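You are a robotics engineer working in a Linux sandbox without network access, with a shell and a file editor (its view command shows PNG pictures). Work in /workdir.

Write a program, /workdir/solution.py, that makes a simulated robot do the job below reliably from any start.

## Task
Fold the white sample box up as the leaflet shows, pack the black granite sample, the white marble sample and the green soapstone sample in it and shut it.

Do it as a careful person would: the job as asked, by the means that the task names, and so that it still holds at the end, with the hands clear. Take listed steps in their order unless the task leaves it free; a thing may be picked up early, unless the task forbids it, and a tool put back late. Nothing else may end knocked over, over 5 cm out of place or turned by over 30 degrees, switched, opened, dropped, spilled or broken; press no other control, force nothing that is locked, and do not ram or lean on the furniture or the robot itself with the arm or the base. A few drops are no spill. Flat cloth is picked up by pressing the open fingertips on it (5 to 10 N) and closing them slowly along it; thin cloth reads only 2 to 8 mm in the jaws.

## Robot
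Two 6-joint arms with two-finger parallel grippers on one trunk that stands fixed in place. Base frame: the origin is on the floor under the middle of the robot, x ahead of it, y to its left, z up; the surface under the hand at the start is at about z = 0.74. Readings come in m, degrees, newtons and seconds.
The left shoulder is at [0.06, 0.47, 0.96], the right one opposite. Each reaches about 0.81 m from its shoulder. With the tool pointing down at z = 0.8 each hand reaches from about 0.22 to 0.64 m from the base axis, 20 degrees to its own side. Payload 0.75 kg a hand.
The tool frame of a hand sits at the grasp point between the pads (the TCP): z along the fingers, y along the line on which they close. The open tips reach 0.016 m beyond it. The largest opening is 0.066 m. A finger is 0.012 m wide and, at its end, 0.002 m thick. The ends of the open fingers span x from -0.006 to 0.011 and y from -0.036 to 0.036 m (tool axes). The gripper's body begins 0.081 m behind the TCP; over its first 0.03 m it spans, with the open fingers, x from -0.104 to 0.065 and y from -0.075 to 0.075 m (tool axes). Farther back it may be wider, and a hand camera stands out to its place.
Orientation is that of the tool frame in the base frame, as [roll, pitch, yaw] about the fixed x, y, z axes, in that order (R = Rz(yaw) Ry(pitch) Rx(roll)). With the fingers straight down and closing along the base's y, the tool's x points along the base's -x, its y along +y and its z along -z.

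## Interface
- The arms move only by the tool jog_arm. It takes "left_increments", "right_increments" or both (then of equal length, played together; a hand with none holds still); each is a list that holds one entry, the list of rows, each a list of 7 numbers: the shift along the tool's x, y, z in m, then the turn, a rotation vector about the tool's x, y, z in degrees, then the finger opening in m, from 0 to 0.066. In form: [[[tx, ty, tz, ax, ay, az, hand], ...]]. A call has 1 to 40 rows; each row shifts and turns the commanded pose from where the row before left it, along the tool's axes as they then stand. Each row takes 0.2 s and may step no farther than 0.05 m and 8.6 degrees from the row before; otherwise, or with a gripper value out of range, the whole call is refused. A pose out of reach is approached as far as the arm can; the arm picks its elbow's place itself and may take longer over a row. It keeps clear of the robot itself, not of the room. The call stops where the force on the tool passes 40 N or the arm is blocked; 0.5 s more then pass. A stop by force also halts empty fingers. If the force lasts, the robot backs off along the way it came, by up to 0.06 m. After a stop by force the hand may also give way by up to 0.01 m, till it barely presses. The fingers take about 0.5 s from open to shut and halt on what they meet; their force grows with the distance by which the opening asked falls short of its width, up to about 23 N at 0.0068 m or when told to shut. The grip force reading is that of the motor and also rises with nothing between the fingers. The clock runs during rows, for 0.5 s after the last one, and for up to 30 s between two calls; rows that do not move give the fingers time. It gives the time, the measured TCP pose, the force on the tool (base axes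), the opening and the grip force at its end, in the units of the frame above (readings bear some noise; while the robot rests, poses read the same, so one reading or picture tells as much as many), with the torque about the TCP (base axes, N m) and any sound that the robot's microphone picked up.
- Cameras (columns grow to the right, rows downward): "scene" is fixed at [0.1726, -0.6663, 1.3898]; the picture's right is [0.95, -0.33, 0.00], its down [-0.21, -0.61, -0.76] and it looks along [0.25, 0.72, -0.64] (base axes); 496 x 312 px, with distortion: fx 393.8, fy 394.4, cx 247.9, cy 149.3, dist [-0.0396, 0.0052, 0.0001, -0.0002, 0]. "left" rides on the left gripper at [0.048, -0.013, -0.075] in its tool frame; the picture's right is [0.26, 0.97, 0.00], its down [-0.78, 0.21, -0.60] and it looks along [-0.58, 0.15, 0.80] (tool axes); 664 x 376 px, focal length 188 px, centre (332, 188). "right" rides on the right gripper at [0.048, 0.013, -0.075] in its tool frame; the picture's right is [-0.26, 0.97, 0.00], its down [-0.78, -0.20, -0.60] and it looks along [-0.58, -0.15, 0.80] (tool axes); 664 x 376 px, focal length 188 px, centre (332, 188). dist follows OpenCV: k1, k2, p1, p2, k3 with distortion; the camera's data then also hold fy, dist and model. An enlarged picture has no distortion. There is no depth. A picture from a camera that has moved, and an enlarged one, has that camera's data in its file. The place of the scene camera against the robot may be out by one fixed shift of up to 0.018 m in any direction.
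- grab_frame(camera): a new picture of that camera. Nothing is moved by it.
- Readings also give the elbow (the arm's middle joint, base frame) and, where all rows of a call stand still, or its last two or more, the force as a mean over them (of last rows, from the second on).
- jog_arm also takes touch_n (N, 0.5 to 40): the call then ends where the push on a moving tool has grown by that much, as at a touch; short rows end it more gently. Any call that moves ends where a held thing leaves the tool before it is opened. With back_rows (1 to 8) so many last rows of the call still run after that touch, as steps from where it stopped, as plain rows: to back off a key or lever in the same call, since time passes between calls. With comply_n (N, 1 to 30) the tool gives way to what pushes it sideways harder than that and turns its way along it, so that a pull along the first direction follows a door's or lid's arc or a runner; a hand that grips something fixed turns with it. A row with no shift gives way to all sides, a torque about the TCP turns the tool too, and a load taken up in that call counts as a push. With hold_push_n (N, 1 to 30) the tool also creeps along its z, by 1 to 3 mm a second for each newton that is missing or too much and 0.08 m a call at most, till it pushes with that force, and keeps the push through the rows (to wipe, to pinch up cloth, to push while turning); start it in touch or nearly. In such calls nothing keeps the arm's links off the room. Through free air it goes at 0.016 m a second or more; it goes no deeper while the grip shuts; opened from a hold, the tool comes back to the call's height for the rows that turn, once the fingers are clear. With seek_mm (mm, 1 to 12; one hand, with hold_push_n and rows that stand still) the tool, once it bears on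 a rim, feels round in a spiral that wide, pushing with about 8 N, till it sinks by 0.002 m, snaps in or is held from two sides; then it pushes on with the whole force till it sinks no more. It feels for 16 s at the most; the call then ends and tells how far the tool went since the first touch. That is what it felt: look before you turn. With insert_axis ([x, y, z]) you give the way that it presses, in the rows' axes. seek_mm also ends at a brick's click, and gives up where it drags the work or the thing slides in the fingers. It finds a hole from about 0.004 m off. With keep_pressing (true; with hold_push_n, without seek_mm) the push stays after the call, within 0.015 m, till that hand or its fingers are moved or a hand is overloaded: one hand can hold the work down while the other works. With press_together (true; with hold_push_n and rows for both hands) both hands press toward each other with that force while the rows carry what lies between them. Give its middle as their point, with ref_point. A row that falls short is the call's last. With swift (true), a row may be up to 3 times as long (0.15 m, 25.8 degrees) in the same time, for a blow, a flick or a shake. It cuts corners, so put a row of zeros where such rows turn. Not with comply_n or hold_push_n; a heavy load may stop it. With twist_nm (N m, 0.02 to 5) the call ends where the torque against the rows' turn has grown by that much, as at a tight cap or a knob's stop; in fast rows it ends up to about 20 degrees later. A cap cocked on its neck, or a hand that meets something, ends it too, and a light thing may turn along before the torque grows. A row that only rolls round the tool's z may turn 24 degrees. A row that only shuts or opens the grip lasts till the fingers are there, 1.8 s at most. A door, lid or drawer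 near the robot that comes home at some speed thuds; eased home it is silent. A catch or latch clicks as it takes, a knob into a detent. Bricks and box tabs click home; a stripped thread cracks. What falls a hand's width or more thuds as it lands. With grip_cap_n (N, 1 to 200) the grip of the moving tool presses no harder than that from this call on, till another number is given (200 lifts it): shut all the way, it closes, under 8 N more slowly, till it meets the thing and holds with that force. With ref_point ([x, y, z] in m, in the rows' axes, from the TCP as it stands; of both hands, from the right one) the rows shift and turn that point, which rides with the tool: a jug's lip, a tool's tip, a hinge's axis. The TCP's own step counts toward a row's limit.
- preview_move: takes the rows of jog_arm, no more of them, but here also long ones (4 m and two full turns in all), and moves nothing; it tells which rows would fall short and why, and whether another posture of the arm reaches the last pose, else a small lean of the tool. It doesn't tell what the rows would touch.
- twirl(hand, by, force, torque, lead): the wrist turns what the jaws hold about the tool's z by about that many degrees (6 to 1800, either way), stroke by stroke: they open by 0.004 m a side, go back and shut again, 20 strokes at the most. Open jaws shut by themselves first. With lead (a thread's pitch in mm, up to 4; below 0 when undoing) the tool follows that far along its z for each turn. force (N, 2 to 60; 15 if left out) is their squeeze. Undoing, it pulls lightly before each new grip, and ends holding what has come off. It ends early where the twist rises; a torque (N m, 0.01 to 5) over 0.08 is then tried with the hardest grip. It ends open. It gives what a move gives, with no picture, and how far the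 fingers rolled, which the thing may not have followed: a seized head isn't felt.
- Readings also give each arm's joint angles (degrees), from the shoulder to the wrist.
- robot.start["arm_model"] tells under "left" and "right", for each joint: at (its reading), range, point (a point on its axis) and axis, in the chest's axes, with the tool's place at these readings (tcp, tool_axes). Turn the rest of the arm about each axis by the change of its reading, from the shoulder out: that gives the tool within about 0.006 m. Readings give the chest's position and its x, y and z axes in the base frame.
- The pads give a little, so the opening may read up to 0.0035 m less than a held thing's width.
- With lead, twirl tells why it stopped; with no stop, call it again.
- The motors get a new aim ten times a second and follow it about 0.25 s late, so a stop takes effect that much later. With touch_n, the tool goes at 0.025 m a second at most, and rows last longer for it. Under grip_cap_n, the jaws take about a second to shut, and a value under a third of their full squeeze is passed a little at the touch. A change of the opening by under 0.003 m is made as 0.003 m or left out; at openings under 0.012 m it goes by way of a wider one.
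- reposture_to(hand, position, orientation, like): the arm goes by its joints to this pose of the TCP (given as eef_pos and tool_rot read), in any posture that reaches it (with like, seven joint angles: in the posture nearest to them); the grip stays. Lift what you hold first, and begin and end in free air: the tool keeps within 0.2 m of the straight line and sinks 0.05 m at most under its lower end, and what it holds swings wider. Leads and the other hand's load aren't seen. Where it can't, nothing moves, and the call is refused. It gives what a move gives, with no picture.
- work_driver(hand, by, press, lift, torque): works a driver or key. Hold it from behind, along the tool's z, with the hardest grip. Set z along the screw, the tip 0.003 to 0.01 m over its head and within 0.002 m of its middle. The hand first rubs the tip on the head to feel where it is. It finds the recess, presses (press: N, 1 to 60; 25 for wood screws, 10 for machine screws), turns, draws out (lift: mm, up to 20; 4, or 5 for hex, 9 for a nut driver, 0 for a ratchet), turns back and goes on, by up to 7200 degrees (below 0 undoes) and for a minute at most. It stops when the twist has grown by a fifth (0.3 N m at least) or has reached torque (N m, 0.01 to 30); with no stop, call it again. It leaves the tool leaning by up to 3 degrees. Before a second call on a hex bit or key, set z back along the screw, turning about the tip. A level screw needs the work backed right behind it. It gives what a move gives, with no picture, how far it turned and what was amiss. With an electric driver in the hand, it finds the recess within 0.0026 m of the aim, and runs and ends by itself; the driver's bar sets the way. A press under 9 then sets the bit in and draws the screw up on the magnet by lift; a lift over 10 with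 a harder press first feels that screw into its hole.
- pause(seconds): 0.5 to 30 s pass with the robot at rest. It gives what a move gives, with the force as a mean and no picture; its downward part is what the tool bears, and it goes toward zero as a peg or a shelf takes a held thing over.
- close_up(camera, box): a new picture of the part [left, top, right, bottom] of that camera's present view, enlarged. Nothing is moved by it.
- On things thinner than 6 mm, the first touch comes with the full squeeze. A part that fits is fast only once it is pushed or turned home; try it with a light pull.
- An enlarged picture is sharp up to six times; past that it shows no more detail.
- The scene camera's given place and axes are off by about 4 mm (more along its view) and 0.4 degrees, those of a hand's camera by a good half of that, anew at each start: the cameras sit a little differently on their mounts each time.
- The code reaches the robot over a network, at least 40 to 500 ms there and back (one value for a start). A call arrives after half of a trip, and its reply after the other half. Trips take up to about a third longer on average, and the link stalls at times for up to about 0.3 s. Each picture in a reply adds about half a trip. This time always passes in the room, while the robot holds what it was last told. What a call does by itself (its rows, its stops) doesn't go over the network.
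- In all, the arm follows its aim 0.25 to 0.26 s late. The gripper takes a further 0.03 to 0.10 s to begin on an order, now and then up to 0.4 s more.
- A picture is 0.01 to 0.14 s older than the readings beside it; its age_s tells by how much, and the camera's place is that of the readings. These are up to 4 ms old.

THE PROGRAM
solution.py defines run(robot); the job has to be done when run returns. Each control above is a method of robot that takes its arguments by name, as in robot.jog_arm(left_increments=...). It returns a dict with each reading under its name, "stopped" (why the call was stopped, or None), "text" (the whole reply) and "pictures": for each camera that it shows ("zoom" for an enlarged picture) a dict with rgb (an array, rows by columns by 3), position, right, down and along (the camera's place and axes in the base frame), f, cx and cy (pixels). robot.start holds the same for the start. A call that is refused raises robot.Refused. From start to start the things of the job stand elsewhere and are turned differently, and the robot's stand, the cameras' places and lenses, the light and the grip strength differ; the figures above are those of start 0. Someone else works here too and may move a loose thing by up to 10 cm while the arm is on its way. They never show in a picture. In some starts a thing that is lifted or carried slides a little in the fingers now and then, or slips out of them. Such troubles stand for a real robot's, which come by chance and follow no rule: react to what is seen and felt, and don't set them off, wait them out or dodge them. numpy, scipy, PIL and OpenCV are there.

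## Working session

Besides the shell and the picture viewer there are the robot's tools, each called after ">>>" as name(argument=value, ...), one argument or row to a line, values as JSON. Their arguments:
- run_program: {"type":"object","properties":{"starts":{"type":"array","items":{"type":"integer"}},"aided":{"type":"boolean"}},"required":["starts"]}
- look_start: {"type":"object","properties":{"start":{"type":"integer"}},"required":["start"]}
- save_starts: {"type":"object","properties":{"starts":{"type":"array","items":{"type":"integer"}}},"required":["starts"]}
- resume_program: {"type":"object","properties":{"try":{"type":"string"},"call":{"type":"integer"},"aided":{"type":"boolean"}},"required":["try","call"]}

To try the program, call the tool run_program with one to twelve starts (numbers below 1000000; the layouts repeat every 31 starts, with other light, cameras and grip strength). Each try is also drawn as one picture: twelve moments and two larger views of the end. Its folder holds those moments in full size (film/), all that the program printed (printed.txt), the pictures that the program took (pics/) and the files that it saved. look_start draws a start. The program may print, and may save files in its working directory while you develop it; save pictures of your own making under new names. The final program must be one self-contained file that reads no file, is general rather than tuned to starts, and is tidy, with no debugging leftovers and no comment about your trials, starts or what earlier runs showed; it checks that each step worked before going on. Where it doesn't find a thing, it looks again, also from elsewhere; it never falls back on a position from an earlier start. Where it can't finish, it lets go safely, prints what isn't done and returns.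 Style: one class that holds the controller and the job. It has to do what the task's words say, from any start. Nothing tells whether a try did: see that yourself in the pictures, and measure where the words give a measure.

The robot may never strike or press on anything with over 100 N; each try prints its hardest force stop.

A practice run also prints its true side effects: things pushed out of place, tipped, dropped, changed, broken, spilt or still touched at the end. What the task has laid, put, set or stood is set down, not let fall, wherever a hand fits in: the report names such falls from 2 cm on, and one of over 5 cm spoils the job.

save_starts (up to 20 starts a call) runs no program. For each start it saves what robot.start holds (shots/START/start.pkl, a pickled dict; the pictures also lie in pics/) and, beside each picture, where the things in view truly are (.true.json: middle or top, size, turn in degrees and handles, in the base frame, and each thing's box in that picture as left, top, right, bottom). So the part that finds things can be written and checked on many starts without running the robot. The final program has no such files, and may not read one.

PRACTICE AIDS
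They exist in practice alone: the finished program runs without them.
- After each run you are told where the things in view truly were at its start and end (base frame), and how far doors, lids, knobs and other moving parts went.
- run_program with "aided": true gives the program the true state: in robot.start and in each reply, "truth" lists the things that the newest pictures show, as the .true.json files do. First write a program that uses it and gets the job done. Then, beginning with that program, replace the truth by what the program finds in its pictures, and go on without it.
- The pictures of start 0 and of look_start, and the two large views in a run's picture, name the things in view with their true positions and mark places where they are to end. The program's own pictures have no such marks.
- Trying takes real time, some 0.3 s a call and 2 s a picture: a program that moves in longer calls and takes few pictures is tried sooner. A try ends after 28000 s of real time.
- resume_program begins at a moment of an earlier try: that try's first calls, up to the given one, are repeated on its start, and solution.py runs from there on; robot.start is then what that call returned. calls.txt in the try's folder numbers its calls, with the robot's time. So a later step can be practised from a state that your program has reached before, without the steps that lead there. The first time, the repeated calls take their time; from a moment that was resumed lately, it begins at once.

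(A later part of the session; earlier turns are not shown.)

```bash
cd /workdir && cat src/10_arm.py src/30_plan.py
```

```text
    # ---------------------------------------------------------------- the arms

    def chain(self, hand, q):
        """The tool's pose at these joint angles, with a point on each joint's axis and the axis."""
        s = MIRROR[hand]
        waist = turn(EZ * s * q[0])
        fore = waist @ turn(EY * (q[1] + q[2] - np.pi / 2))
        rolled = fore @ turn(EX * s * q[3])
        last = rolled @ turn(EY * q[4]) @ turn(EX * s * q[5])
        shoulder = self.shoulder[hand]
        elbow = shoulder + UPPER_ARM * (waist @ turn(EY * (q[1] + UPPER_ARM_BEND)))[:, 2]
        wrist = elbow + FOREARM * fore[:, 0]
        pose = frame(np.c_[-last[:, 2], last[:, 1], last[:, 0]], wrist + WRIST_TO_TCP * last[:, 0])
        return (pose, np.array([shoulder, shoulder, elbow, wrist, wrist, wrist]),
                np.array([s * EZ, waist[:, 1], waist[:, 1], s * fore[:, 0], rolled[:, 1], s * last[:, 0]]))

    def solve(self, hand, poses):
        """The joint angles of one or many tool poses, and by how much they keep inside the joints' ranges."""
        s = MIRROR[hand]
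        wrist = poses[..., :3, 3] - WRIST_TO_TCP * poses[..., :3, 2] - self.shoulder[hand]
        azimuth = np.arctan2(wrist[..., 1], wrist[..., 0])
        out, up = np.hypot(wrist[..., 0], wrist[..., 1]), wrist[..., 2]
        span = np.hypot(out, up)
        rise = np.arctan2(up, out)
        at_shoulder = np.arccos(np.clip((span ** 2 + UPPER_ARM ** 2 - FOREARM ** 2) / (2 * span * UPPER_ARM), -1, 1))
        at_wrist = np.arccos(np.clip((span ** 2 + FOREARM ** 2 - UPPER_ARM ** 2) / (2 * span * FOREARM), -1, 1))
        lean, dip = np.pi / 2 - rise - at_shoulder - UPPER_ARM_BEND, at_wrist - rise
        ca, sa, cd, sd = np.cos(azimuth), np.sin(azimuth), np.cos(dip), np.sin(dip)
        fore = np.stack([np.stack([ca * cd, sa * cd, -sd], -1), np.stack([-sa, ca, 0 * ca], -1),
                         np.stack([ca * sd, sa * sd, cd], -1)], -2)
        m = fore @ poses[..., :3, :3]
        q = np.stack([s * azimuth, lean, dip - lean + np.pi / 2, s * np.arctan2(m[..., 1, 2], -m[..., 2, 2]),
                      np.arccos(np.clip(m[..., 0, 2], -1, 1)), s * np.arctan2(m[..., 0, 1], -m[..., 0, 0])], -1)
        room = np.minimum(q - self.limits[:, 0], self.limits[:, 1] - q).min(-1)
        return q, np.minimum(room, np.minimum(at_shoulder + at_wrist - 12 * DEG, q[..., 4] - 12 * DEG))

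    @staticmethod
    def read_pose(reply, hand):
        return frame(Rotation.from_euler("xyz", reply[hand + "_tool_rot"], degrees=True).as_matrix(),
                     reply[hand + "_eef_pos"])

    def note(self, reply):
        self.reply = reply
        for hand in HANDS:
            self.joints[hand] = self.solve(hand, self.read_pose(reply, hand))[0]

    def true_chain(self, hand, q=None):
        """As chain, for the joint readings q, corrected by what the pictures have shown."""
        own = self.state[ARM_AT[hand]:]
        pose, points, axes = self.chain(hand, (self.joints[hand] if q is None else q) + own[:6])
        pose[:3, 3] += own[12:15]
        return pose, points + own[12:15], axes

    def tool(self, hand):
        return self.true_chain(hand)[0]

    def readings_for(self, hand, poses):
        """The joint readings at which the tool truly has these poses, and the room left in the joints."""
        own = self.state[ARM_AT[hand]:]
        shifted = np.array(poses)
        shifted[..., :3, 3] -= own[12:15]
        q, room = self.solve(hand, shifted)
        return q - own[:6], room

    def force(self, hand):
        return np.array(self.reply[hand + "_wrist_force"])

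    def opening(self, hand):
        return self.reply[hand + "_finger_gap"]

    def waypoints(self, hand, poses, step, push=None, gap=None, at=TIP):
        """Joint goals, joint loads and openings, one per row, along true poses; the last rows are short.

        push (a force) and gap are given once, or once for each pose.
        """
        pushes = np.broadcast_to(np.zeros(3) if push is None else push, (len(poses), 3))
        gaps = np.broadcast_to(self.gap[hand] if gap is None else gap, len(poses))
        here, path, along = self.true_chain(hand, self.goal[hand])[0], [], []
        for k, pose in enumerate(poses):
            swing = np.linalg.norm(turn_vector(here[:3, :3].T @ pose[:3, :3]))
            length = max(np.linalg.norm(pose[:3, 3] - here[:3, 3]), swing * min(0.22, step / (2.5 * DEG)))
            count = int(np.ceil(max(length / step, swing / (6.5 * DEG), 1e-3)))
            shares = list(np.arange(1, count + 1) / count)
            if k == len(poses) - 1 and length / count > 6 * MM:
                shares[-1:] = [1 - 0.4 / count, 1 - 0.1 / count, 1]
            path += [between(here, pose, share) for share in shares]
            along += [k - 1 + share for share in shares]
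            here = pose
        q, room = self.readings_for(hand, np.array(path))
        if room.min() < 0 or np.abs(np.diff(np.vstack([self.goal[hand], q]), axis=0)).max() > 60 * DEG:
            raise Trouble(f"the {hand} hand cannot reach along its way")
        keys, points = np.arange(len(poses)), []
        for angles, place in zip(q, along):
            pose, centres, axes = self.chain(hand, angles)
            force = [np.interp(place, keys, column) for column in pushes.T]
            points.append((angles, np.cross(axes, carry(pose, at) - centres) @ force / STIFFNESS,
                           np.interp(place, keys, gaps), np.array(force)))
        return points

    def rows_for(self, hand, points):
        """Rows that lead each joint by its friction band and load, so that it arrives at its goal."""
        rows, last = [], np.where(self.load[hand] == 0, self.joints[hand], self.goal[hand])
        for q, load, gap, *_ in points:
            moved = np.abs(q - last) > 0.04 * DEG
            self.heading[hand] = np.where(moved, np.sign(q - last), self.heading[hand])
            last = np.where(moved, q, last)
            lead = self.band[hand][:, 0] + self.heading[hand] * self.band[hand][:, 1]
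            wanted = np.clip(q + lead + load, self.limits[:, 0] + DEG, self.limits[:, 1] - DEG)
            pose, before = self.chain(hand, wanted)[0], self.command[hand]
            count = int(np.ceil(max(np.linalg.norm(pose[:3, 3] - before[:3, 3]) / 0.048, 1e-3,
                                    np.linalg.norm(turn_vector(before[:3, :3].T @ pose[:3, :3])) / (8.4 * DEG))))
            for k in range(count):
                after = between(before, pose, (k + 1) / count)
                step = np.linalg.inv(self.command[hand]) @ after
                rows.append([*map(float, step[:3, 3]), *map(float, turn_vector(step[:3, :3]) / DEG), float(gap)])
                self.command[hand] = after
            self.goal[hand], self.load[hand], self.gap[hand] = q, load, gap
        return rows

    def play(self, rows, **options):
        """Sends rows for one or both hands. Tells whether all were played; if not, starts afresh from the readings."""
        length = max(len(r) for r in rows.values())
        rows = {h: r + [[0.0] * 6 + r[-1][6:]] * (length - len(r)) for h, r in rows.items()}
        for first in range(0, length, 40):
            reply = self.robot.jog_arm(**{h + "_increments": [r[first:first + 40]] for h, r in rows.items()},
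                                       **options)
            self.note(reply)
            if reply["stopped"] or "out of reach" in reply["text"]:
                for hand in rows:
                    self.command[hand], self.goal[hand] = self.read_pose(reply, hand), self.joints[hand].copy()
                    self.load[hand] = np.zeros(6)
                return False
        return True

    def learn_friction(self, hand, before):
        """After a move through free air: how far each moving joint came to rest behind its command."""
        trail = self.solve(hand, self.command[hand])[0] - self.joints[hand]
        travel = self.joints[hand] - before
        for j in range(6):
            cov = self.band_cov[hand][j]
            cov[0, 0] += (0.004 * np.linalg.norm(travel[1:5])) ** 2 + (0.03 * DEG) ** 2
            if travel[j] * self.heading[hand][j] > 0.15 * DEG:
                row = np.array([1.0, self.heading[hand][j]])
                gain = cov @ row / (row @ cov @ row + (0.15 * DEG) ** 2)
                self.band[hand][j] += gain * np.clip(trail[j] - row @ self.band[hand][j], -DEG, DEG)
                self.band[hand][j, 1] = max(self.band[hand][j, 1], 0.0)
                cov -= np.outer(gain, row @ cov)

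    def move(self, hand, poses, step=0.03, gap=None, push=None, free=False, at=TIP, **options):
        """Takes the tool along true poses. push is a force for the tips to exert; free says that nothing is touched."""
        return self.move_both({hand: poses}, step, {hand: gap}, {hand: push}, free, at, **options)

    def move_both(self, paths, step=0.03, gaps=None, pushes=None, free=False, at=TIP, **options):
        before = dict(self.joints)
        points = {h: self.waypoints(h, np.reshape(p, (-1, 4, 4)), step, (pushes or {}).get(h), (gaps or {}).get(h), at)
                  for h, p in paths.items()}
        rows = {hand: self.rows_for(hand, points[hand]) for hand in paths}
        done = self.play(rows, **options)
        if done and free:
            for hand in paths:
                self.learn_friction(hand, before[hand])
        return done

    def miss(self, hand, pose):
        """From where the tips would be in this pose to where they are."""
        return carry(self.tool(hand), TIP) - carry(pose, TIP)

    def settle(self, hand, pose, within=1 * MM):
        """Brings the tips exactly to a pose in free air."""
        for _ in range(3):
            if np.linalg.norm(self.miss(hand, pose)) < within:
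                break
            self.move(hand, pose, 0.006, free=True)

    def set_gap(self, hand, gap, **options):
        self.gap[hand] = gap
        return self.play({hand: [[0.0] * 6 + [float(gap)]]}, **options)

    # ---------------------------------------------------------------- room for the hands

    @staticmethod
    def hand_corners(gap):
        """Points on the outline of a hand, in its tool frame."""
        blocks = [corner for block in HAND_BLOCKS for corner in itertools.product(
            *(np.linspace(low, high, 2 + (high - low) // 60) for low, high in zip(*block)))]
        fingers = [(4.5 + sx * width, sy * (gap / 2 / MM + y), 16 - back) for back, width, thick in FINGER
                   for sx in (1, -1) for sy in (1, -1) for y in (0, thick)]
        return np.array(blocks + fingers) * MM

    @staticmethod
    def hand_distance(points, gap, spare=0.0):
        """How far points given in the tool frame lie outside the hand; the last stretch of the fingers is spared."""
        x, y, z = (points[..., k] / np.float32(MM) for k in range(3))
        back, aside = 16 - z, np.abs(y) - gap / 2 / MM
        distance = np.maximum.reduce([spare / MM - back, back - 92, -aside, aside - 25, (aside - 2 - 0.42 * back) * 0.92,
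                                      np.abs(x - 4.5) - 30, (np.abs(x - 4.5) - 5 - 0.36 * back) * 0.94])
        for low, high in HAND_BLOCKS:
            np.minimum(distance, np.maximum.reduce([low[0] - x, x - high[0], low[1] - y, y - high[1],
                                                    low[2] - z, z - high[2]]), out=distance)
        return distance * MM

    def arm_points(self, hand, pose=None, gap=None):
        """Points on a hand and its forearm, as it stands or in a pose."""
        q = self.joints[hand] if pose is None else self.readings_for(hand, pose)[0]
        pose, points, _ = self.true_chain(hand, q)
        corners = self.hand_corners(self.gap[hand] if gap is None else gap)
        ring = np.vstack([np.eye(3), -np.eye(3)]) * 0.03
        forearm = [points[3] + share * (points[2] - points[3]) + ring for share in (0, 0.15, 0.3, 0.5, 0.75)]
        return np.vstack([carry(pose, corners)] + forearm)

    def card_points(self, folds=None, without=()):
        """Points on the stones and on the panels that stand off the table."""
        poses = self.panel_poses(folds)
        points = np.vstack([carry(poses[name], self.skin[name]) for name in NAMES if name not in without]
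                           + [carry(pose, self.skin["stone"]) for pose in self.stones.values()])
        return points[points[:, 2] > TABLE + 6 * MM]

    @staticmethod
    def model_skin():
        """For each panel, points in its middle plane: close together on its outline, sparse inside."""
        skin = {"stone": np.mgrid[-1:1:8j, -1:1:6j, 1:1:1j].reshape(3, -1).T * STONE / 2}
        for name, (_, _, _, outline, _) in PANELS.items():
            corners = np.array(outline)
            rim = [np.linspace(a, b, int(np.linalg.norm(b - a) / 8) + 1, endpoint=False)
                   for a, b in zip(corners, np.roll(corners, -1, 0))]
            low, high = corners.min(0), corners.max(0)
            grid = np.mgrid[low[0] + 11:high[0] - 5:15, low[1] + 11:high[1] - 5:15].reshape(2, -1).T
            flat = np.vstack(rim + [grid[Job.outside_by(name, grid * MM) < 0]])
            skin[name] = np.c_[flat * MM, np.full(len(flat), CARD / 2)]
        return skin

    def room(self, hand, poses, gap, near=(), far=(), spare=0.0, reach=True):
        """The clearance of a hand in each of many poses, less the margin that each kind of obstacle calls for.

        near are points of things that the hand works among, far are points of things to stay well clear of.
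        """
        corners = self.hand_corners(gap)
        corners = corners[corners[:, 2] < -0.02] @ poses[:, :3, :3].transpose(0, 2, 1) + poses[:, None, :3, 3]
        room = np.minimum(corners[..., 2].min(1) - TABLE - 8 * MM,
                          np.maximum(corners[..., 0] - BODY_FRONT, corners[..., 2] - BODY_TOP).min(1))
        if self.leaflet is not None:
            local = carry(np.linalg.inv(self.leaflet), corners)
            outside = np.maximum.reduce([local[..., 2], np.abs(local[..., 0]) - 0.21, local[..., 1] - 0.3])
            room = np.minimum(room, outside.min(1) - 12 * MM)
        if reach:
            room = np.minimum(room, 0.2 * (self.readings_for(hand, poses)[1] - 2 * DEG))
        for points, margin, skip in ((near, 2.5 * MM, spare), (far, 15 * MM, 0.0)):
            alive = np.flatnonzero(room > -10 * MM)
            if len(points) and len(alive):
                low, high = poses[alive, :3, 3].min(0) - 0.24, poses[alive, :3, 3].max(0) + 0.24
                points = points[((points > low) & (points < high)).all(1)].astype("f4")
                for part in np.array_split(alive, 1 + len(alive) * len(points) // 200000):
                    local = (points - poses[part, None, :3, 3].astype("f4")) @ poses[part, :3, :3].astype("f4")
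                    room[part] = np.minimum(room[part], self.hand_distance(local, gap, skip).min(1, initial=1) - margin)
        return room

    @staticmethod
    def attitudes(most=60, pitch=10, rolls=12):
        """Tool orientations that lean up to so many degrees from straight down."""
        leans = [(a, b, 0) for a in range(-most, most + 1, pitch) for b in range(-most, most + 1, pitch)
                 if np.hypot(a, b) <= most + 1]
        spins = Rotation.from_rotvec(np.outer(np.arange(rolls) * 2 * np.pi / rolls, EZ)).as_matrix()
        axes = Rotation.from_rotvec(np.array(leans) * DEG).as_matrix()[:, None] @ spins @ np.diag([-1.0, 1, -1])
        return axes.reshape(-1, 3, 3)

    @staticmethod
    def poses_at(point, axes, local=TIP):
        """Tool poses with these axes that have the tool's point local at a point of the room."""
        origin = point - (axes @ local[..., None])[..., 0]
        poses = np.zeros(origin.shape[:-1] + (4, 4))
        poses[..., :3, :3], poses[..., :3, 3], poses[..., 3, 3] = axes, origin, 1
        return poses

    def spot(self, x, y, z):
        """A point of the box's frame, given in mm, in the room."""
        return carry(self.box(), np.array([x, y, z]) * MM)

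    def place(self, point, down, closing, local=TIP):
        """The tool's pose with its point local at a point of the box's frame (mm), along and closing as given there."""
        z = unit(down)
        y = unit(closing - z * (z @ closing))
        axes = np.c_[np.cross(y, z), y, z]
        return self.box() @ frame(axes, np.array(point) * MM - axes @ local)

    def others(self, hand):
        """Points on the other arm."""
        return self.arm_points(OTHER[hand])

    def joint_path(self, hand, poses, pace):
        """Joint readings, one per row, from where the arm is sent now through some poses, straight in the joints."""
        stops = np.vstack([self.goal[hand], self.readings_for(hand, np.array(poses))[0]])
        path = []
        for a, b in zip(stops, stops[1:]):
            shift = np.linalg.norm(self.chain(hand, a)[0][:3, 3] - self.chain(hand, b)[0][:3, 3])
            count = int(np.ceil(max(shift / pace, np.abs(b - a).max() / (7 * DEG), 1e-3)))
            path += [a + (b - a) * (k + 1) / count for k in range(count)]
        before = path[-2] if len(path) > 1 else stops[0]
        return path[:-1] + [before + share * (path[-1] - before) for share in (0.6, 0.9, 1.0)]

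    def travel(self, hand, pose, gap=None, near=None, pace=0.035):
        """Takes the hand through free air to a pose, on the shortest of several ways that keeps clear of things."""
        near = self.card_points() if near is None else near
        here, best = self.true_chain(hand, self.goal[hand])[0], None
        gap = self.gap[hand] if gap is None else gap

        def backed(start, rise, back):
            return frame(start[:3, :3], start[:3, 3] + rise * EZ - back * start[:3, 2])

        ways = [[]] + [[backed(here, *leave), backed(pose, *come)] for size in (0.03, 0.07, 0.12, 0.18)
                       for leave in ((size, 0), (0, size)) for come in ((size, 0), (0, size))]
        for way in ways:
            if self.readings_for(hand, np.array(way + [pose]))[1].min() < 0:
                continue
            path = self.joint_path(hand, way + [pose], 0.012)
            poses = np.array([self.true_chain(hand, q)[0] for q in path])
            tips = poses[:, :3, 3] + poses[:, :3, :3] @ TIP
            room = np.minimum(self.room(hand, poses, max(gap, self.gap[hand]), near, self.others(hand), reach=False),
                              tips[:, 2] - TABLE - CARD)
            from_ends = np.minimum(np.linalg.norm(tips - tips[0], axis=1), np.linalg.norm(tips - tips[-1], axis=1))
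            worst = (room - np.minimum(min(room[0], room[-1], 0) - 1 * MM + 0.3 * from_ends, 12 * MM)).min()
            if best is None or worst > best[0]:
                best = worst, way
            if worst >= 0:
                break
        if best is None:
            raise Trouble(f"the {hand} hand cannot reach where it is needed")
        before = self.joints[hand]
        points = [(q, np.zeros(6), gap) for q in self.joint_path(hand, best[1] + [pose], pace)]
        done = self.play({hand: self.rows_for(hand, points)})
        if done:
            self.learn_friction(hand, before)
        return done
```

```bash
cd /workdir && cat src/40_fold.py
```

```text
    # ---------------------------------------------------------------- strokes: one hand folds, the other holds

    def crease(self, name, folds=None):
        """A frame in a panel, on its crease: x toward the free edge, z off the inner face."""
        _, pivot, axis = PANELS[name][:3]
        axis = np.r_[axis, 0.0]
        return self.panel_poses(folds)[name] @ frame(np.c_[np.cross(EZ, axis), -axis, EZ],
                                                     np.r_[np.array(pivot) * MM, CARD / 2])

    def rate(self, hand, stroke):
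        """The clearance of each of a stroke's ways for this hand."""
        ways = stroke["ways"]
        q, room = self.readings_for(hand, ways)
        room = 0.2 * (room.min(1) - 2 * DEG) - (np.abs(np.diff(q, axis=1)).max((1, 2)) > 90 * DEG)
        for k, (gap, folds) in enumerate(zip(stroke["gaps"], stroke["folds"])):
            for points, spare in ((self.card_points(folds, stroke["touched"]), 0.0), (self.card_points(folds), 0.07)):
                alive = np.flatnonzero(room > -8 * MM)
                if len(alive):
                    room[alive] = np.minimum(room[alive], self.room(hand, ways[alive, k], gap, points, (), spare, False))
        return room

    def choose(self, stroke):
        """The best hand and way for a stroke, the pose in which the other hand holds the card down, and the clearance."""
        ranked = []
        for hand in HANDS:
            room = self.rate(hand, stroke)
            merit = np.minimum(room, AMPLE) - stroke["cost"] - 0.02 * (room < 0)
            merit -= 0.3 * MM * np.abs(self.readings_for(hand, stroke["ways"][:, 0])[0][:, 5] - self.goal[hand][5])
            ranked += [(merit[k], room[k], hand, k) for k in np.argsort(-merit)[:20:4]]
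        ranked.sort(reverse=True)
        if not stroke.get("holds") or ranked[0][1] < -8 * MM:
            return ranked[0][2], ranked[0][3], None, ranked[0][1]
        axes = self.attitudes(48, 12)
        poses = np.concatenate([self.poses_at(self.spot(x, y, 3), axes) for x, y in stroke["holds"]])
        near = np.vstack([self.card_points(folds) for folds in stroke["folds"][::len(stroke["folds"]) // 2]])
        options, best = {}, None
        for merit, room, hand, k in ranked:
            if best is not None and merit + AMPLE < best[0] + 1.5 * MM:
                break
            holder = OTHER[hand]
            if holder not in options:
                holds = poses if self.holding is None or self.holding[0] != holder else np.r_[[self.holding[1]], poses]
                cost = 4 * MM * (1 + holds[:, 2, 2])
                cost += 0.4 * MM * np.abs(self.readings_for(holder, holds)[0][:, 5] - self.goal[holder][5])
                cost[:len(holds) - len(poses)] = -2 * MM
                free = self.room(holder, holds, 0.0, near)
                keep = np.argsort(cost - np.minimum(free, AMPLE))[:max(1, (free > -2 * MM).sum())]
                options[holder] = holds[keep], cost[keep], free[keep]
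            holds, cost, free = options[holder]
            swept = np.vstack([self.arm_points(hand, pose, gap) for pose, gap in zip(stroke["ways"][k], stroke["gaps"])])
            swept = swept[np.unique(np.round(swept / 0.012), axis=0, return_index=True)[1]]
            for part in np.array_split(np.arange(len(holds)), 1 + len(holds) // 150):
                clear = np.minimum(free[part], self.room(holder, holds[part], 0.0, (), swept, reach=False))
                total = merit + np.minimum(clear, AMPLE) - cost[part] - 0.02 * (clear < 0)
                if best is None or total.max() > best[0]:
                    best = total.max(), hand, k, holds[part][total.argmax()], min(room, clear[total.argmax()])
                if clear.max() >= min(AMPLE, free[part].min()):
                    break
        return best[1:]

    def drag(self, x, y, yaw):
        """Slides the blank to a new place, with one hand pressing on its base and one on its lid."""
        self.let_go()
        here, there = self.box(), frame(turn(EZ * yaw), (x, y, TABLE))
        axes, near, paths, swept = self.attitudes(48, 12), self.card_points(), {}, ()
        lid_hand = "left" if here[1, 1] > 0 else "right"
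        for hand, point in ((OTHER[lid_hand], (0, -25, 3)), (lid_hand, (0, 185, 3))):
            ways = np.stack([between(here, there, share) @ np.linalg.inv(here) @ self.poses_at(self.spot(*point), axes)
                             for share in np.linspace(0, 1, 4)], 1)
            room = np.min([self.room(hand, ways[:, 0], 0.0, near, swept)] + [self.room(hand, ways[:, k], 0.0) for k in (1, 2, 3)], 0)
            q = self.readings_for(hand, ways)[0]
            cost = 4 * MM * (1 + ways[:, 0, 2, 2]) + 0.4 * MM * np.abs(q[:, 0, 5] - self.goal[hand][5])
            k = np.argmax(np.minimum(room, AMPLE) - cost - (np.ptp(q[..., 5], axis=1) > np.pi))
            if room[k] < 0:
                raise Trouble("the hands cannot reach to slide the blank")
            paths[hand], swept = ways[k], self.arm_points(hand, ways[k, 0], 0.0)
        for hand, path in paths.items():
            self.make_way(hand, raised(path[0], 15 * MM), 0.0)
            self.travel(hand, raised(path[0], 15 * MM), 0.0)
        pushes = {hand: 4 * unit(path[-1, :3, 3] - path[0, :3, 3]) - 14 * EZ for hand, path in paths.items()}
        self.move_both({h: [raised(p[0], 2 * MM), p[0]] for h, p in paths.items()}, 0.005,
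                       pushes=dict.fromkeys(HANDS, [0 * EZ, -14 * EZ]))
        length = max(np.linalg.norm(path[-1, :3, 3] - path[0, :3, 3]) for path in paths.values())
        shares = np.linspace(0, 1, 3 + int(length / 0.008))[1:]
        self.move_both({h: [between(here, there, share) @ np.linalg.inv(here) @ p[0] for share in shares]
                        for h, p in paths.items()}, 1.0, pushes=pushes)
        self.move_both({h: [p[-1], raised(p[-1], 0.04)] for h, p in paths.items()}, 0.012)
        self.state[BOX_AT:BOX_AT + 3] = x, y, yaw
        self.doubt_box(6 * MM, 2 * DEG)

    def let_go(self):
        """Lifts the hand that holds the card down."""
        if self.holding is not None:
            (hand, pose), self.holding = self.holding, None
            self.move(hand, [pose, raised(pose, 25 * MM)], 0.012)

    def park(self, hand):
        """Takes a hand out of the way, to its own side."""
        if self.holding is not None and self.holding[0] == hand:
            self.let_go()
        self.travel(hand, frame(DOWN, (0.33, -0.33 * MIRROR[hand], 0.97)))

    def make_way(self, hand, pose, gap):
        """Parks the other hand if it is where this one has to go."""
        poses = np.reshape([pose, raised(pose, 0.06)], (-1, 4, 4))
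        if self.room(hand, poses, gap, (), self.others(hand), reach=False).min() < 0:
            self.park(OTHER[hand])

    def set_up(self, build):
        """Places both hands for a stroke and looks from there. Returns the hand, its poses and the stroke."""
        stroke = build()
        hand, k, hold, room = self.choose(stroke)
        log("  choose", hand, stroke["tags"][k], "room %.1f" % (room / MM), hold is not None and carry(np.linalg.inv(self.box()) @ hold, TIP) / MM, hold is not None and self.box()[:3, :3].T @ hold[:3, 2] * 10)
        if room < -2 * MM:
            raise Trouble("the hands have no room to work on the box")
        holder, first, gap = OTHER[hand], stroke["ways"][k, 0], stroke["gaps"][0]
        kept = hold is not None and self.holding is not None and np.allclose(hold, self.holding[1])
        if not kept:
            self.let_go()
            if hold is None:
                self.make_way(hand, stroke["ways"][k], gap)
            else:
                self.make_way(holder, raised(hold, 15 * MM), 0.0)
                self.travel(holder, raised(hold, 15 * MM), 0.0)
                self.move(holder, [raised(hold, 2 * MM), hold], 0.005, push=[0 * EZ, -HOLD_DOWN * EZ])
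                self.holding = holder, hold
        self.travel(hand, first, gap)
        self.doubt_box(2 * MM, 0.6 * DEG)
        self.observe(self.take(hand))
        stroke = build()
        return hand, stroke["ways"][k], stroke

    def drive(self, hand, poses, pushes, step, at=TIP, gap=None, **options):
        return self.move(hand, poses, step, gap, pushes, at=at, **options)

    @staticmethod
    def straddle(flat, points, rolls, leans, flip, offsets):
        """Poses of a hand that closes across a crease, with the lowest corner of one fingertip at these points.

        The hand rolls over the parent panel and leans along the crease (degrees); offsets lead outward from the
        middle of the hand to that fingertip.
        """
        rolls, leans = np.broadcast_arrays(rolls, leans)
        axes = Rotation.from_euler("xy", np.c_[leans, -rolls], degrees=True).as_matrix() @ np.c_[flip * EY, flip * EX, -EZ]
        corner = TIP + np.outer(4.5 * MM * np.clip(-axes[:, 2, 0] * 8, -1, 1), EX) + np.outer(flip * offsets, EY)
        return flat @ Job.poses_at(np.array(points), axes, corner)

    def pinch_stroke(self, name):
        """One fingertip stands on the parent panel, the other presses on the free edge, and the hand rolls over."""
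        flat, width = self.crease(name, {name: 0.0}), WIDTH[name]
        inside = OPEN - 4.5 * MM - width
        rolls = np.r_[-2.6, -2.6, np.linspace(0, PINCH_ROLL[name[:4]], 6)]
        lever = inside * np.sin(rolls * DEG)
        gaps = inside * np.cos(rolls * DEG) + np.sqrt(width ** 2 - lever ** 2)
        angles = np.maximum(rolls + np.arcsin(lever / width) / DEG, 0)
        gaps[:2] = OPEN
        ways, cost, tags = [], [], []
        for along, lean, flip, upright in itertools.product(ALONG[name], range(-40, 41, 8), (1, -1), (0, 0.5)):
            points = np.tile([-inside, along * MM, CARD / 2], (len(rolls), 1))
            points[0, 2] += 0.025
            way = self.straddle(flat, points, rolls, lean * (1 - upright * rolls.clip(0) / rolls[-1]), flip, -gaps / 2)
            ways.append(np.r_[way, [raised(way[-1], 0.03)]])
            cost.append((0.08 * abs(lean) + 0.02 * abs(along - ALONG[name][0]) + 3 * upright) * MM)
            tags.append((along, lean, flip, upright))
        return dict(ways=np.array(ways), cost=np.array(cost), gaps=np.r_[gaps, OPEN], touched=(name,), tags=tags,
                    folds=[{name: angle} for angle in np.r_[angles, angles[-1] / 2]], out=flat[:3, 0])

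    def pinch(self, name):
        hand, poses, stroke = self.set_up(lambda: self.pinch_stroke(name))
        sense = np.sign(poses[0, :3, 1] @ stroke["out"])
        inner = TIP - EY * sense * (OPEN - 4 * MM) / 2
        pivot, axis = carry(poses[1], inner), np.cross(stroke["out"], EZ)

        def rolled(pose, angle):
            axes = turn(axis * angle)
            return frame(axes, pivot - axes @ pivot) @ pose

        def roll():
            return np.arcsin(sense * self.tool(hand)[2, 1])

        self.move(hand, raised(poses[1], 5 * MM), 0.01, free=True)
        self.settle(hand, raised(poses[1], 5 * MM), 1.5 * MM)
        self.move(hand, [poses[1]] * 3, 0.004, push=np.outer([0.3, 0.7, 1], -24 * EZ))
        level = roll() - np.arcsin(sense * poses[1, 2, 1])
        log("     level", level / DEG)
        self.move(hand, [rolled(poses[1], level + 0.3 * DEG)] * 2, 0.004, push=-24 * EZ, at=inner)
        log("     roll", roll() / DEG)
        self.set_gap(hand, 0.0, grip_cap_n=9)
        for k in range(2, len(poses) - 1):
            self.move(hand, rolled(poses[k], level), 0.006, push=-24 * EZ, at=inner, grip_cap_n=self.CAP if k > 2 else 11)
            log("     roll %.1f grip %.1f" % (roll() / DEG, self.reply[hand + "_grip_force"]))
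        self.move(hand, [poses[-2], poses[-2], poses[-1]], 0.01, gap=OPEN, push=[-8 * EZ, 0 * EZ, 0 * EZ], grip_cap_n=200)
        return hand

    def hook_stroke(self, name, schedule, alongs, holds, depth, force):
        """A stroke in which the inner face of an open finger takes a panel's free edge through a schedule of folds.

        The tip keeps depth below the edge, and presses the edge toward the crease with force while the panel is low.
        """
        flat = self.crease(name, dict.fromkeys(NAMES, 0.0))
        out, side = flat[:3, 0], flat[:3, 1]
        tips, pushes, rises = [], [], []
        for folds in schedule:
            panel = self.crease(name, folds)
            axial, normal = panel[:3, 0], panel[:3, 2]
            rise = np.arctan2(axial[2], axial @ out) % (2 * np.pi) if axial[2] > 0 or axial @ out < 0 else 0.0
            down = axial if rise > (90 + HOOK_ROLL) * DEG else turn(side * -HOOK_ROLL * DEG) @ EZ
            tips.append(carry(panel, (WIDTH[name], 0, -CARD / 2)) - depth * down)
            share = 1.0 if depth < 8 * MM else np.clip((65 * DEG - rise) / (20 * DEG), 0, 1)
            pushes.append(normal * (3 + 2 * share) - share * force * unit(axial + out))
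            rises.append(rise)
        start = tips[0] + 6 * MM * out
        away = tips[-1] + (14 * MM * axial if depth < 8 * MM else 0.03 * EZ - 8 * MM * normal)
        tips = np.array([np.r_[start[:2], start[2] + depth + 0.025], start + 5 * MM * EZ, start - 2 * MM * out,
                         *tips, away])
        rises = np.array(rises[:1] * 3 + rises + rises[-1:])
        gaps = np.interp(rises / DEG, (60, 130), (HOOK_GAP, 0.025))
        ways, cost, tags = [], [], []
        for along, lean, flip, late in itertools.product(alongs, range(-45, 46, 9), (1, -1), (0, -15, 15)):
            rolls = HOOK_ROLL + late * np.clip((rises / DEG - 90) / 30, 0, 1)
            axes = flat[:3, :3] @ Rotation.from_rotvec(np.outer(-rolls * DEG, EY)).as_matrix()
            axes = axes @ turn(EX * lean * DEG) @ np.c_[flip * EY, flip * EX, -EZ]
            corner = TIP + EX * 4.5 * MM * np.clip(-axes[0, 2, 0] * 8, -1, 1) + np.outer(flip * gaps / 2, EY)
            ways.append(self.poses_at(tips + along * MM * side, axes, corner))
            cost.append((0.06 * abs(lean) + 0.02 * abs(along - alongs[0]) + 0.05 * abs(late)) * MM)
            tags.append((along, lean, flip, late))
        return dict(ways=np.array(ways), cost=np.array(cost), gaps=gaps, pushes=pushes, holds=holds,
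                    folds=schedule[:1] * 3 + schedule + schedule[-1:], touched=(name,), out=out, tags=tags, force=force)

    def edge_height(self, name):
        return carry(self.crease(name), (WIDTH[name], 0, -CARD / 2))[2] - TABLE

    def lift_stroke(self, name, low=None):
        """The next stroke for a panel that is folded up from the table: a first lift, or the whole fold."""
        depth = np.clip(self.edge_height(name), 0, 11 * MM) if low is None else 0.0 if low else 11 * MM
        low, end = depth < 8 * MM, 1 if name[-1] == "R" else -1
        now = {panel: self.fold(panel) if depth == np.clip(self.edge_height(name), 0, 11 * MM) else 25 * (not low)
               for panel in (name, "front", "top")}
        if name == "inner":
            bent = now["top"] + now["inner"]
            keys = [(angle, bent + (max(bent, 24) - bent) * min(1, (angle - now["front"]) / 20))
                    for angle in self.sweep(now["front"], 42 if low else 88, 11 if low else 15)]
            keys += [] if low else [(90, 60), (90, 90), (90, 112)]
            schedule = [dict(front=angle, top=bent / 2, inner=bent / 2) for angle, bent in keys]
            alongs, holds = (0, 22, -22), [(x, y) for x in (0, 40, -40) for y in (10, 50)]
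        else:
            schedule = [{name: angle} for angle in self.sweep(now[name], 56 if low else 146 if "side" in name else 176)]
            if "side" in name:
                alongs, holds = (0, 25, -25, 50, -50), [(end * x, y) for x in (-10, -60) for y in (-40, 0, 40)]
            elif "wing" in name:
                alongs = (12 * end, 32 * end, -8 * end)
                holds = [(end * x, y) for x in (-10, -50) for y in (130, 165, 200)]
            else:
                alongs, holds = (0, 30, -30, 60, -60), [(x, y) for x in (0, 40, -40) for y in (128, 155)]
        return self.hook_stroke(name, schedule, alongs, holds, depth, 12 if low else 5)

    def hook(self, name):
        """Folds a panel up from the table by its edge. From flat it goes only as far as friction can take it."""
        low = self.edge_height(name) < 12 * MM
        hand, poses, stroke = self.set_up(lambda: self.lift_stroke(name))
        at = TIP + EY * np.sign(poses[0, :3, 1] @ stroke["out"]) * HOOK_GAP / 2
        press = -4 * EZ * low
        self.move(hand, poses[1], 0.01, free=True)
        pushes = [press] + [0.75 * press - k / 2 * stroke["force"] * stroke["out"] for k in (1, 2)]
        self.drive(hand, poses[[2, 3, 3]], pushes, 0.004, at)
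        for k in range(4, len(poses) - 1, self.STEP):
            e = min(k + self.STEP, len(poses) - 1)
            self.drive(hand, poses[k:e], stroke["pushes"][k - 3:e - 3], 0.005, at, stroke["gaps"][k:e])
        self.drive(hand, poses[-1], None, 0.012)
        return hand

    def tuck_stroke(self):
        """One finger of an open hand rolls the inner wall over and down, while the other comes down behind the front wall."""
        flat = self.crease("front", dict(front=0.0))
        front, bent = self.fold("front"), self.fold("top") + self.fold("inner")
        keys = [(front + (90 - front) * share, bent + (max(bent, 95) - bent) * share) for share in (0, 1 / 3, 2 / 3, 1)]
        keys += [(90, angle) for angle in (120, 140, 155)]
        schedule = [dict(front=angle, top=bent / 2, inner=bent / 2) for angle, bent in keys]
        panels = [np.linalg.inv(flat) @ self.crease("inner", folds) for folds in schedule]
        tips = [carry(panel, (0.029, 0, -CARD / 2)) for panel in panels]
        pushes = [4 * flat[:3, :3] @ panel[:3, 2] for panel in panels]
        start = tips[0] - 8 * MM * panels[0][:3, 2]
        tips = np.array([start + 0.035 * EZ, start, *tips, (-0.017, 0, 0.014)])
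        rolls = np.array([-20.0] * 6 + [-14, -7, -2, 0])
        gaps = np.r_[[0.042] * 6, (4 * MM - tips[6:, 0] - 2 * MM) / np.cos(rolls[6:] * DEG)]
        ways, cost, tags = [], [], []
        for along, lean, flip in itertools.product((0, 22, -22), range(-36, 37, 9), (1, -1)):
            axes = flat[:3, :3] @ Rotation.from_rotvec(np.outer(-rolls * DEG, EY)).as_matrix()
            axes = axes @ turn(EX * lean * DEG) @ np.c_[flip * EY, flip * EX, -EZ]
            corner = TIP + EX * 4.5 * MM * np.clip(-axes[0, 2, 0] * 8, -1, 1) - np.outer(flip * (gaps / 2 + 2 * MM), EY)
            ways.append(self.poses_at(carry(flat, tips + along * MM * EY), axes, corner))
            cost.append((0.06 * abs(lean) + 0.02 * abs(along)) * MM)
            tags.append((along, lean, flip))
        return dict(ways=np.array(ways), cost=np.array(cost), gaps=gaps, pushes=pushes + pushes[-1:], tags=tags,
                    folds=schedule[:1] * 2 + schedule + schedule[-1:], touched=("front", "top", "inner"),
                    holds=[(x, y) for x in (0, 40, -40) for y in (25, 55)])

    def tuck(self):
        hand, poses, stroke = self.set_up(self.tuck_stroke)
        self.move(hand, poses[1], 0.012, free=True)
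        for k in range(2, len(poses), self.STEP):
            self.drive(hand, poses[k:k + self.STEP], stroke["pushes"][k - 2:k - 2 + self.STEP], 0.007, gap=stroke["gaps"][k:k + self.STEP])
        self.drive(hand, poses[-1], None, 0.01, gap=0.0)
        self.set_gap(hand, 0.0)
        self.set_gap(hand, 0.03)
        self.move(hand, raised(poses[-1], 0.06), 0.015)
        return hand

    def poke_stroke(self, name, schedule, point, holds, axes, wanted):
        """A stroke in which the shut fingers push on a panel's outer face, at a point of its crease's frame."""
        rim = np.array([(4.5 + sx * np.interp(back, *np.array(FINGER).T[[0, 1]]),
                         sy * np.interp(back, *np.array(FINGER).T[[0, 2]]), 16 - back)
                        for back in range(0, 41, 4) for sx in (1, -1) for sy in (1, -1)]) * MM
        ways, pushes = [], []
        for folds in schedule:
            panel, back = self.crease(name, folds), np.linalg.inv(self.panel_poses(folds)[name])
            poses = self.poses_at(carry(panel, np.r_[point, -CARD / 2]), axes)
            local = carry(back, rim @ axes.transpose(0, 2, 1) + poses[:, None, :3, 3])
            depth = np.where(self.outside_by(name, local[..., :2]) < 0, local[..., 2], 0).max(1)
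            poses[:, :3, 3] -= depth[:, None] * panel[:3, 2]
            ways.append(poses)
            pushes.append(panel[:3, 2])
        first, last = ways[0].copy(), ways[-1].copy()
        first[:, :3, 3] -= 6 * MM * pushes[0]
        last[:, :3, 3] -= 14 * MM * pushes[-1]
        ways = np.stack([raised(first, 0.035), first, *ways, last, raised(last, 0.035)], 1)
        return dict(ways=ways, cost=8 * MM * (1 - axes[:, :, 2] @ wanted), gaps=[0.0] * ways.shape[1], pushes=pushes,
                    folds=schedule[:1] * 2 + schedule + schedule[-1:] * 2, touched=(name,), holds=holds,
                    tags=(axes[:, :, 2] @ self.box()[:3, :3] * 10))

    @staticmethod
    def sweep(first, last, pitch=15):
        return np.linspace(first, last, 2 + int(abs(last - first) / pitch))

    def ear_stroke(self, name):
        end, wall = (1 if name[-1] == "R" else -1), (1 if name.startswith("back") else -1)
        schedule = [{name: angle} for angle in self.sweep(self.fold(name), 145, 22)]
        holds = [(end * x, wall * y) for x in (-10, -60) for y in (-40, 0)]
        return self.poke_stroke(name, schedule, np.array([33, -4 * end * wall]) * MM, holds, self.attitudes(45, 15), -EZ)

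    def fold_ear(self, name):
        hand, poses, stroke = self.set_up(lambda: self.ear_stroke(name))
        self.move(hand, poses[1], 0.012, free=True)
        for k in range(2, len(poses) - 2, self.STEP):
            self.drive(hand, poses[k:min(k + self.STEP, len(poses) - 2)], stroke["pushes"][k - 2:k - 2 + self.STEP], 0.008)
        self.drive(hand, poses[-2:], None, 0.012)
        return hand
```

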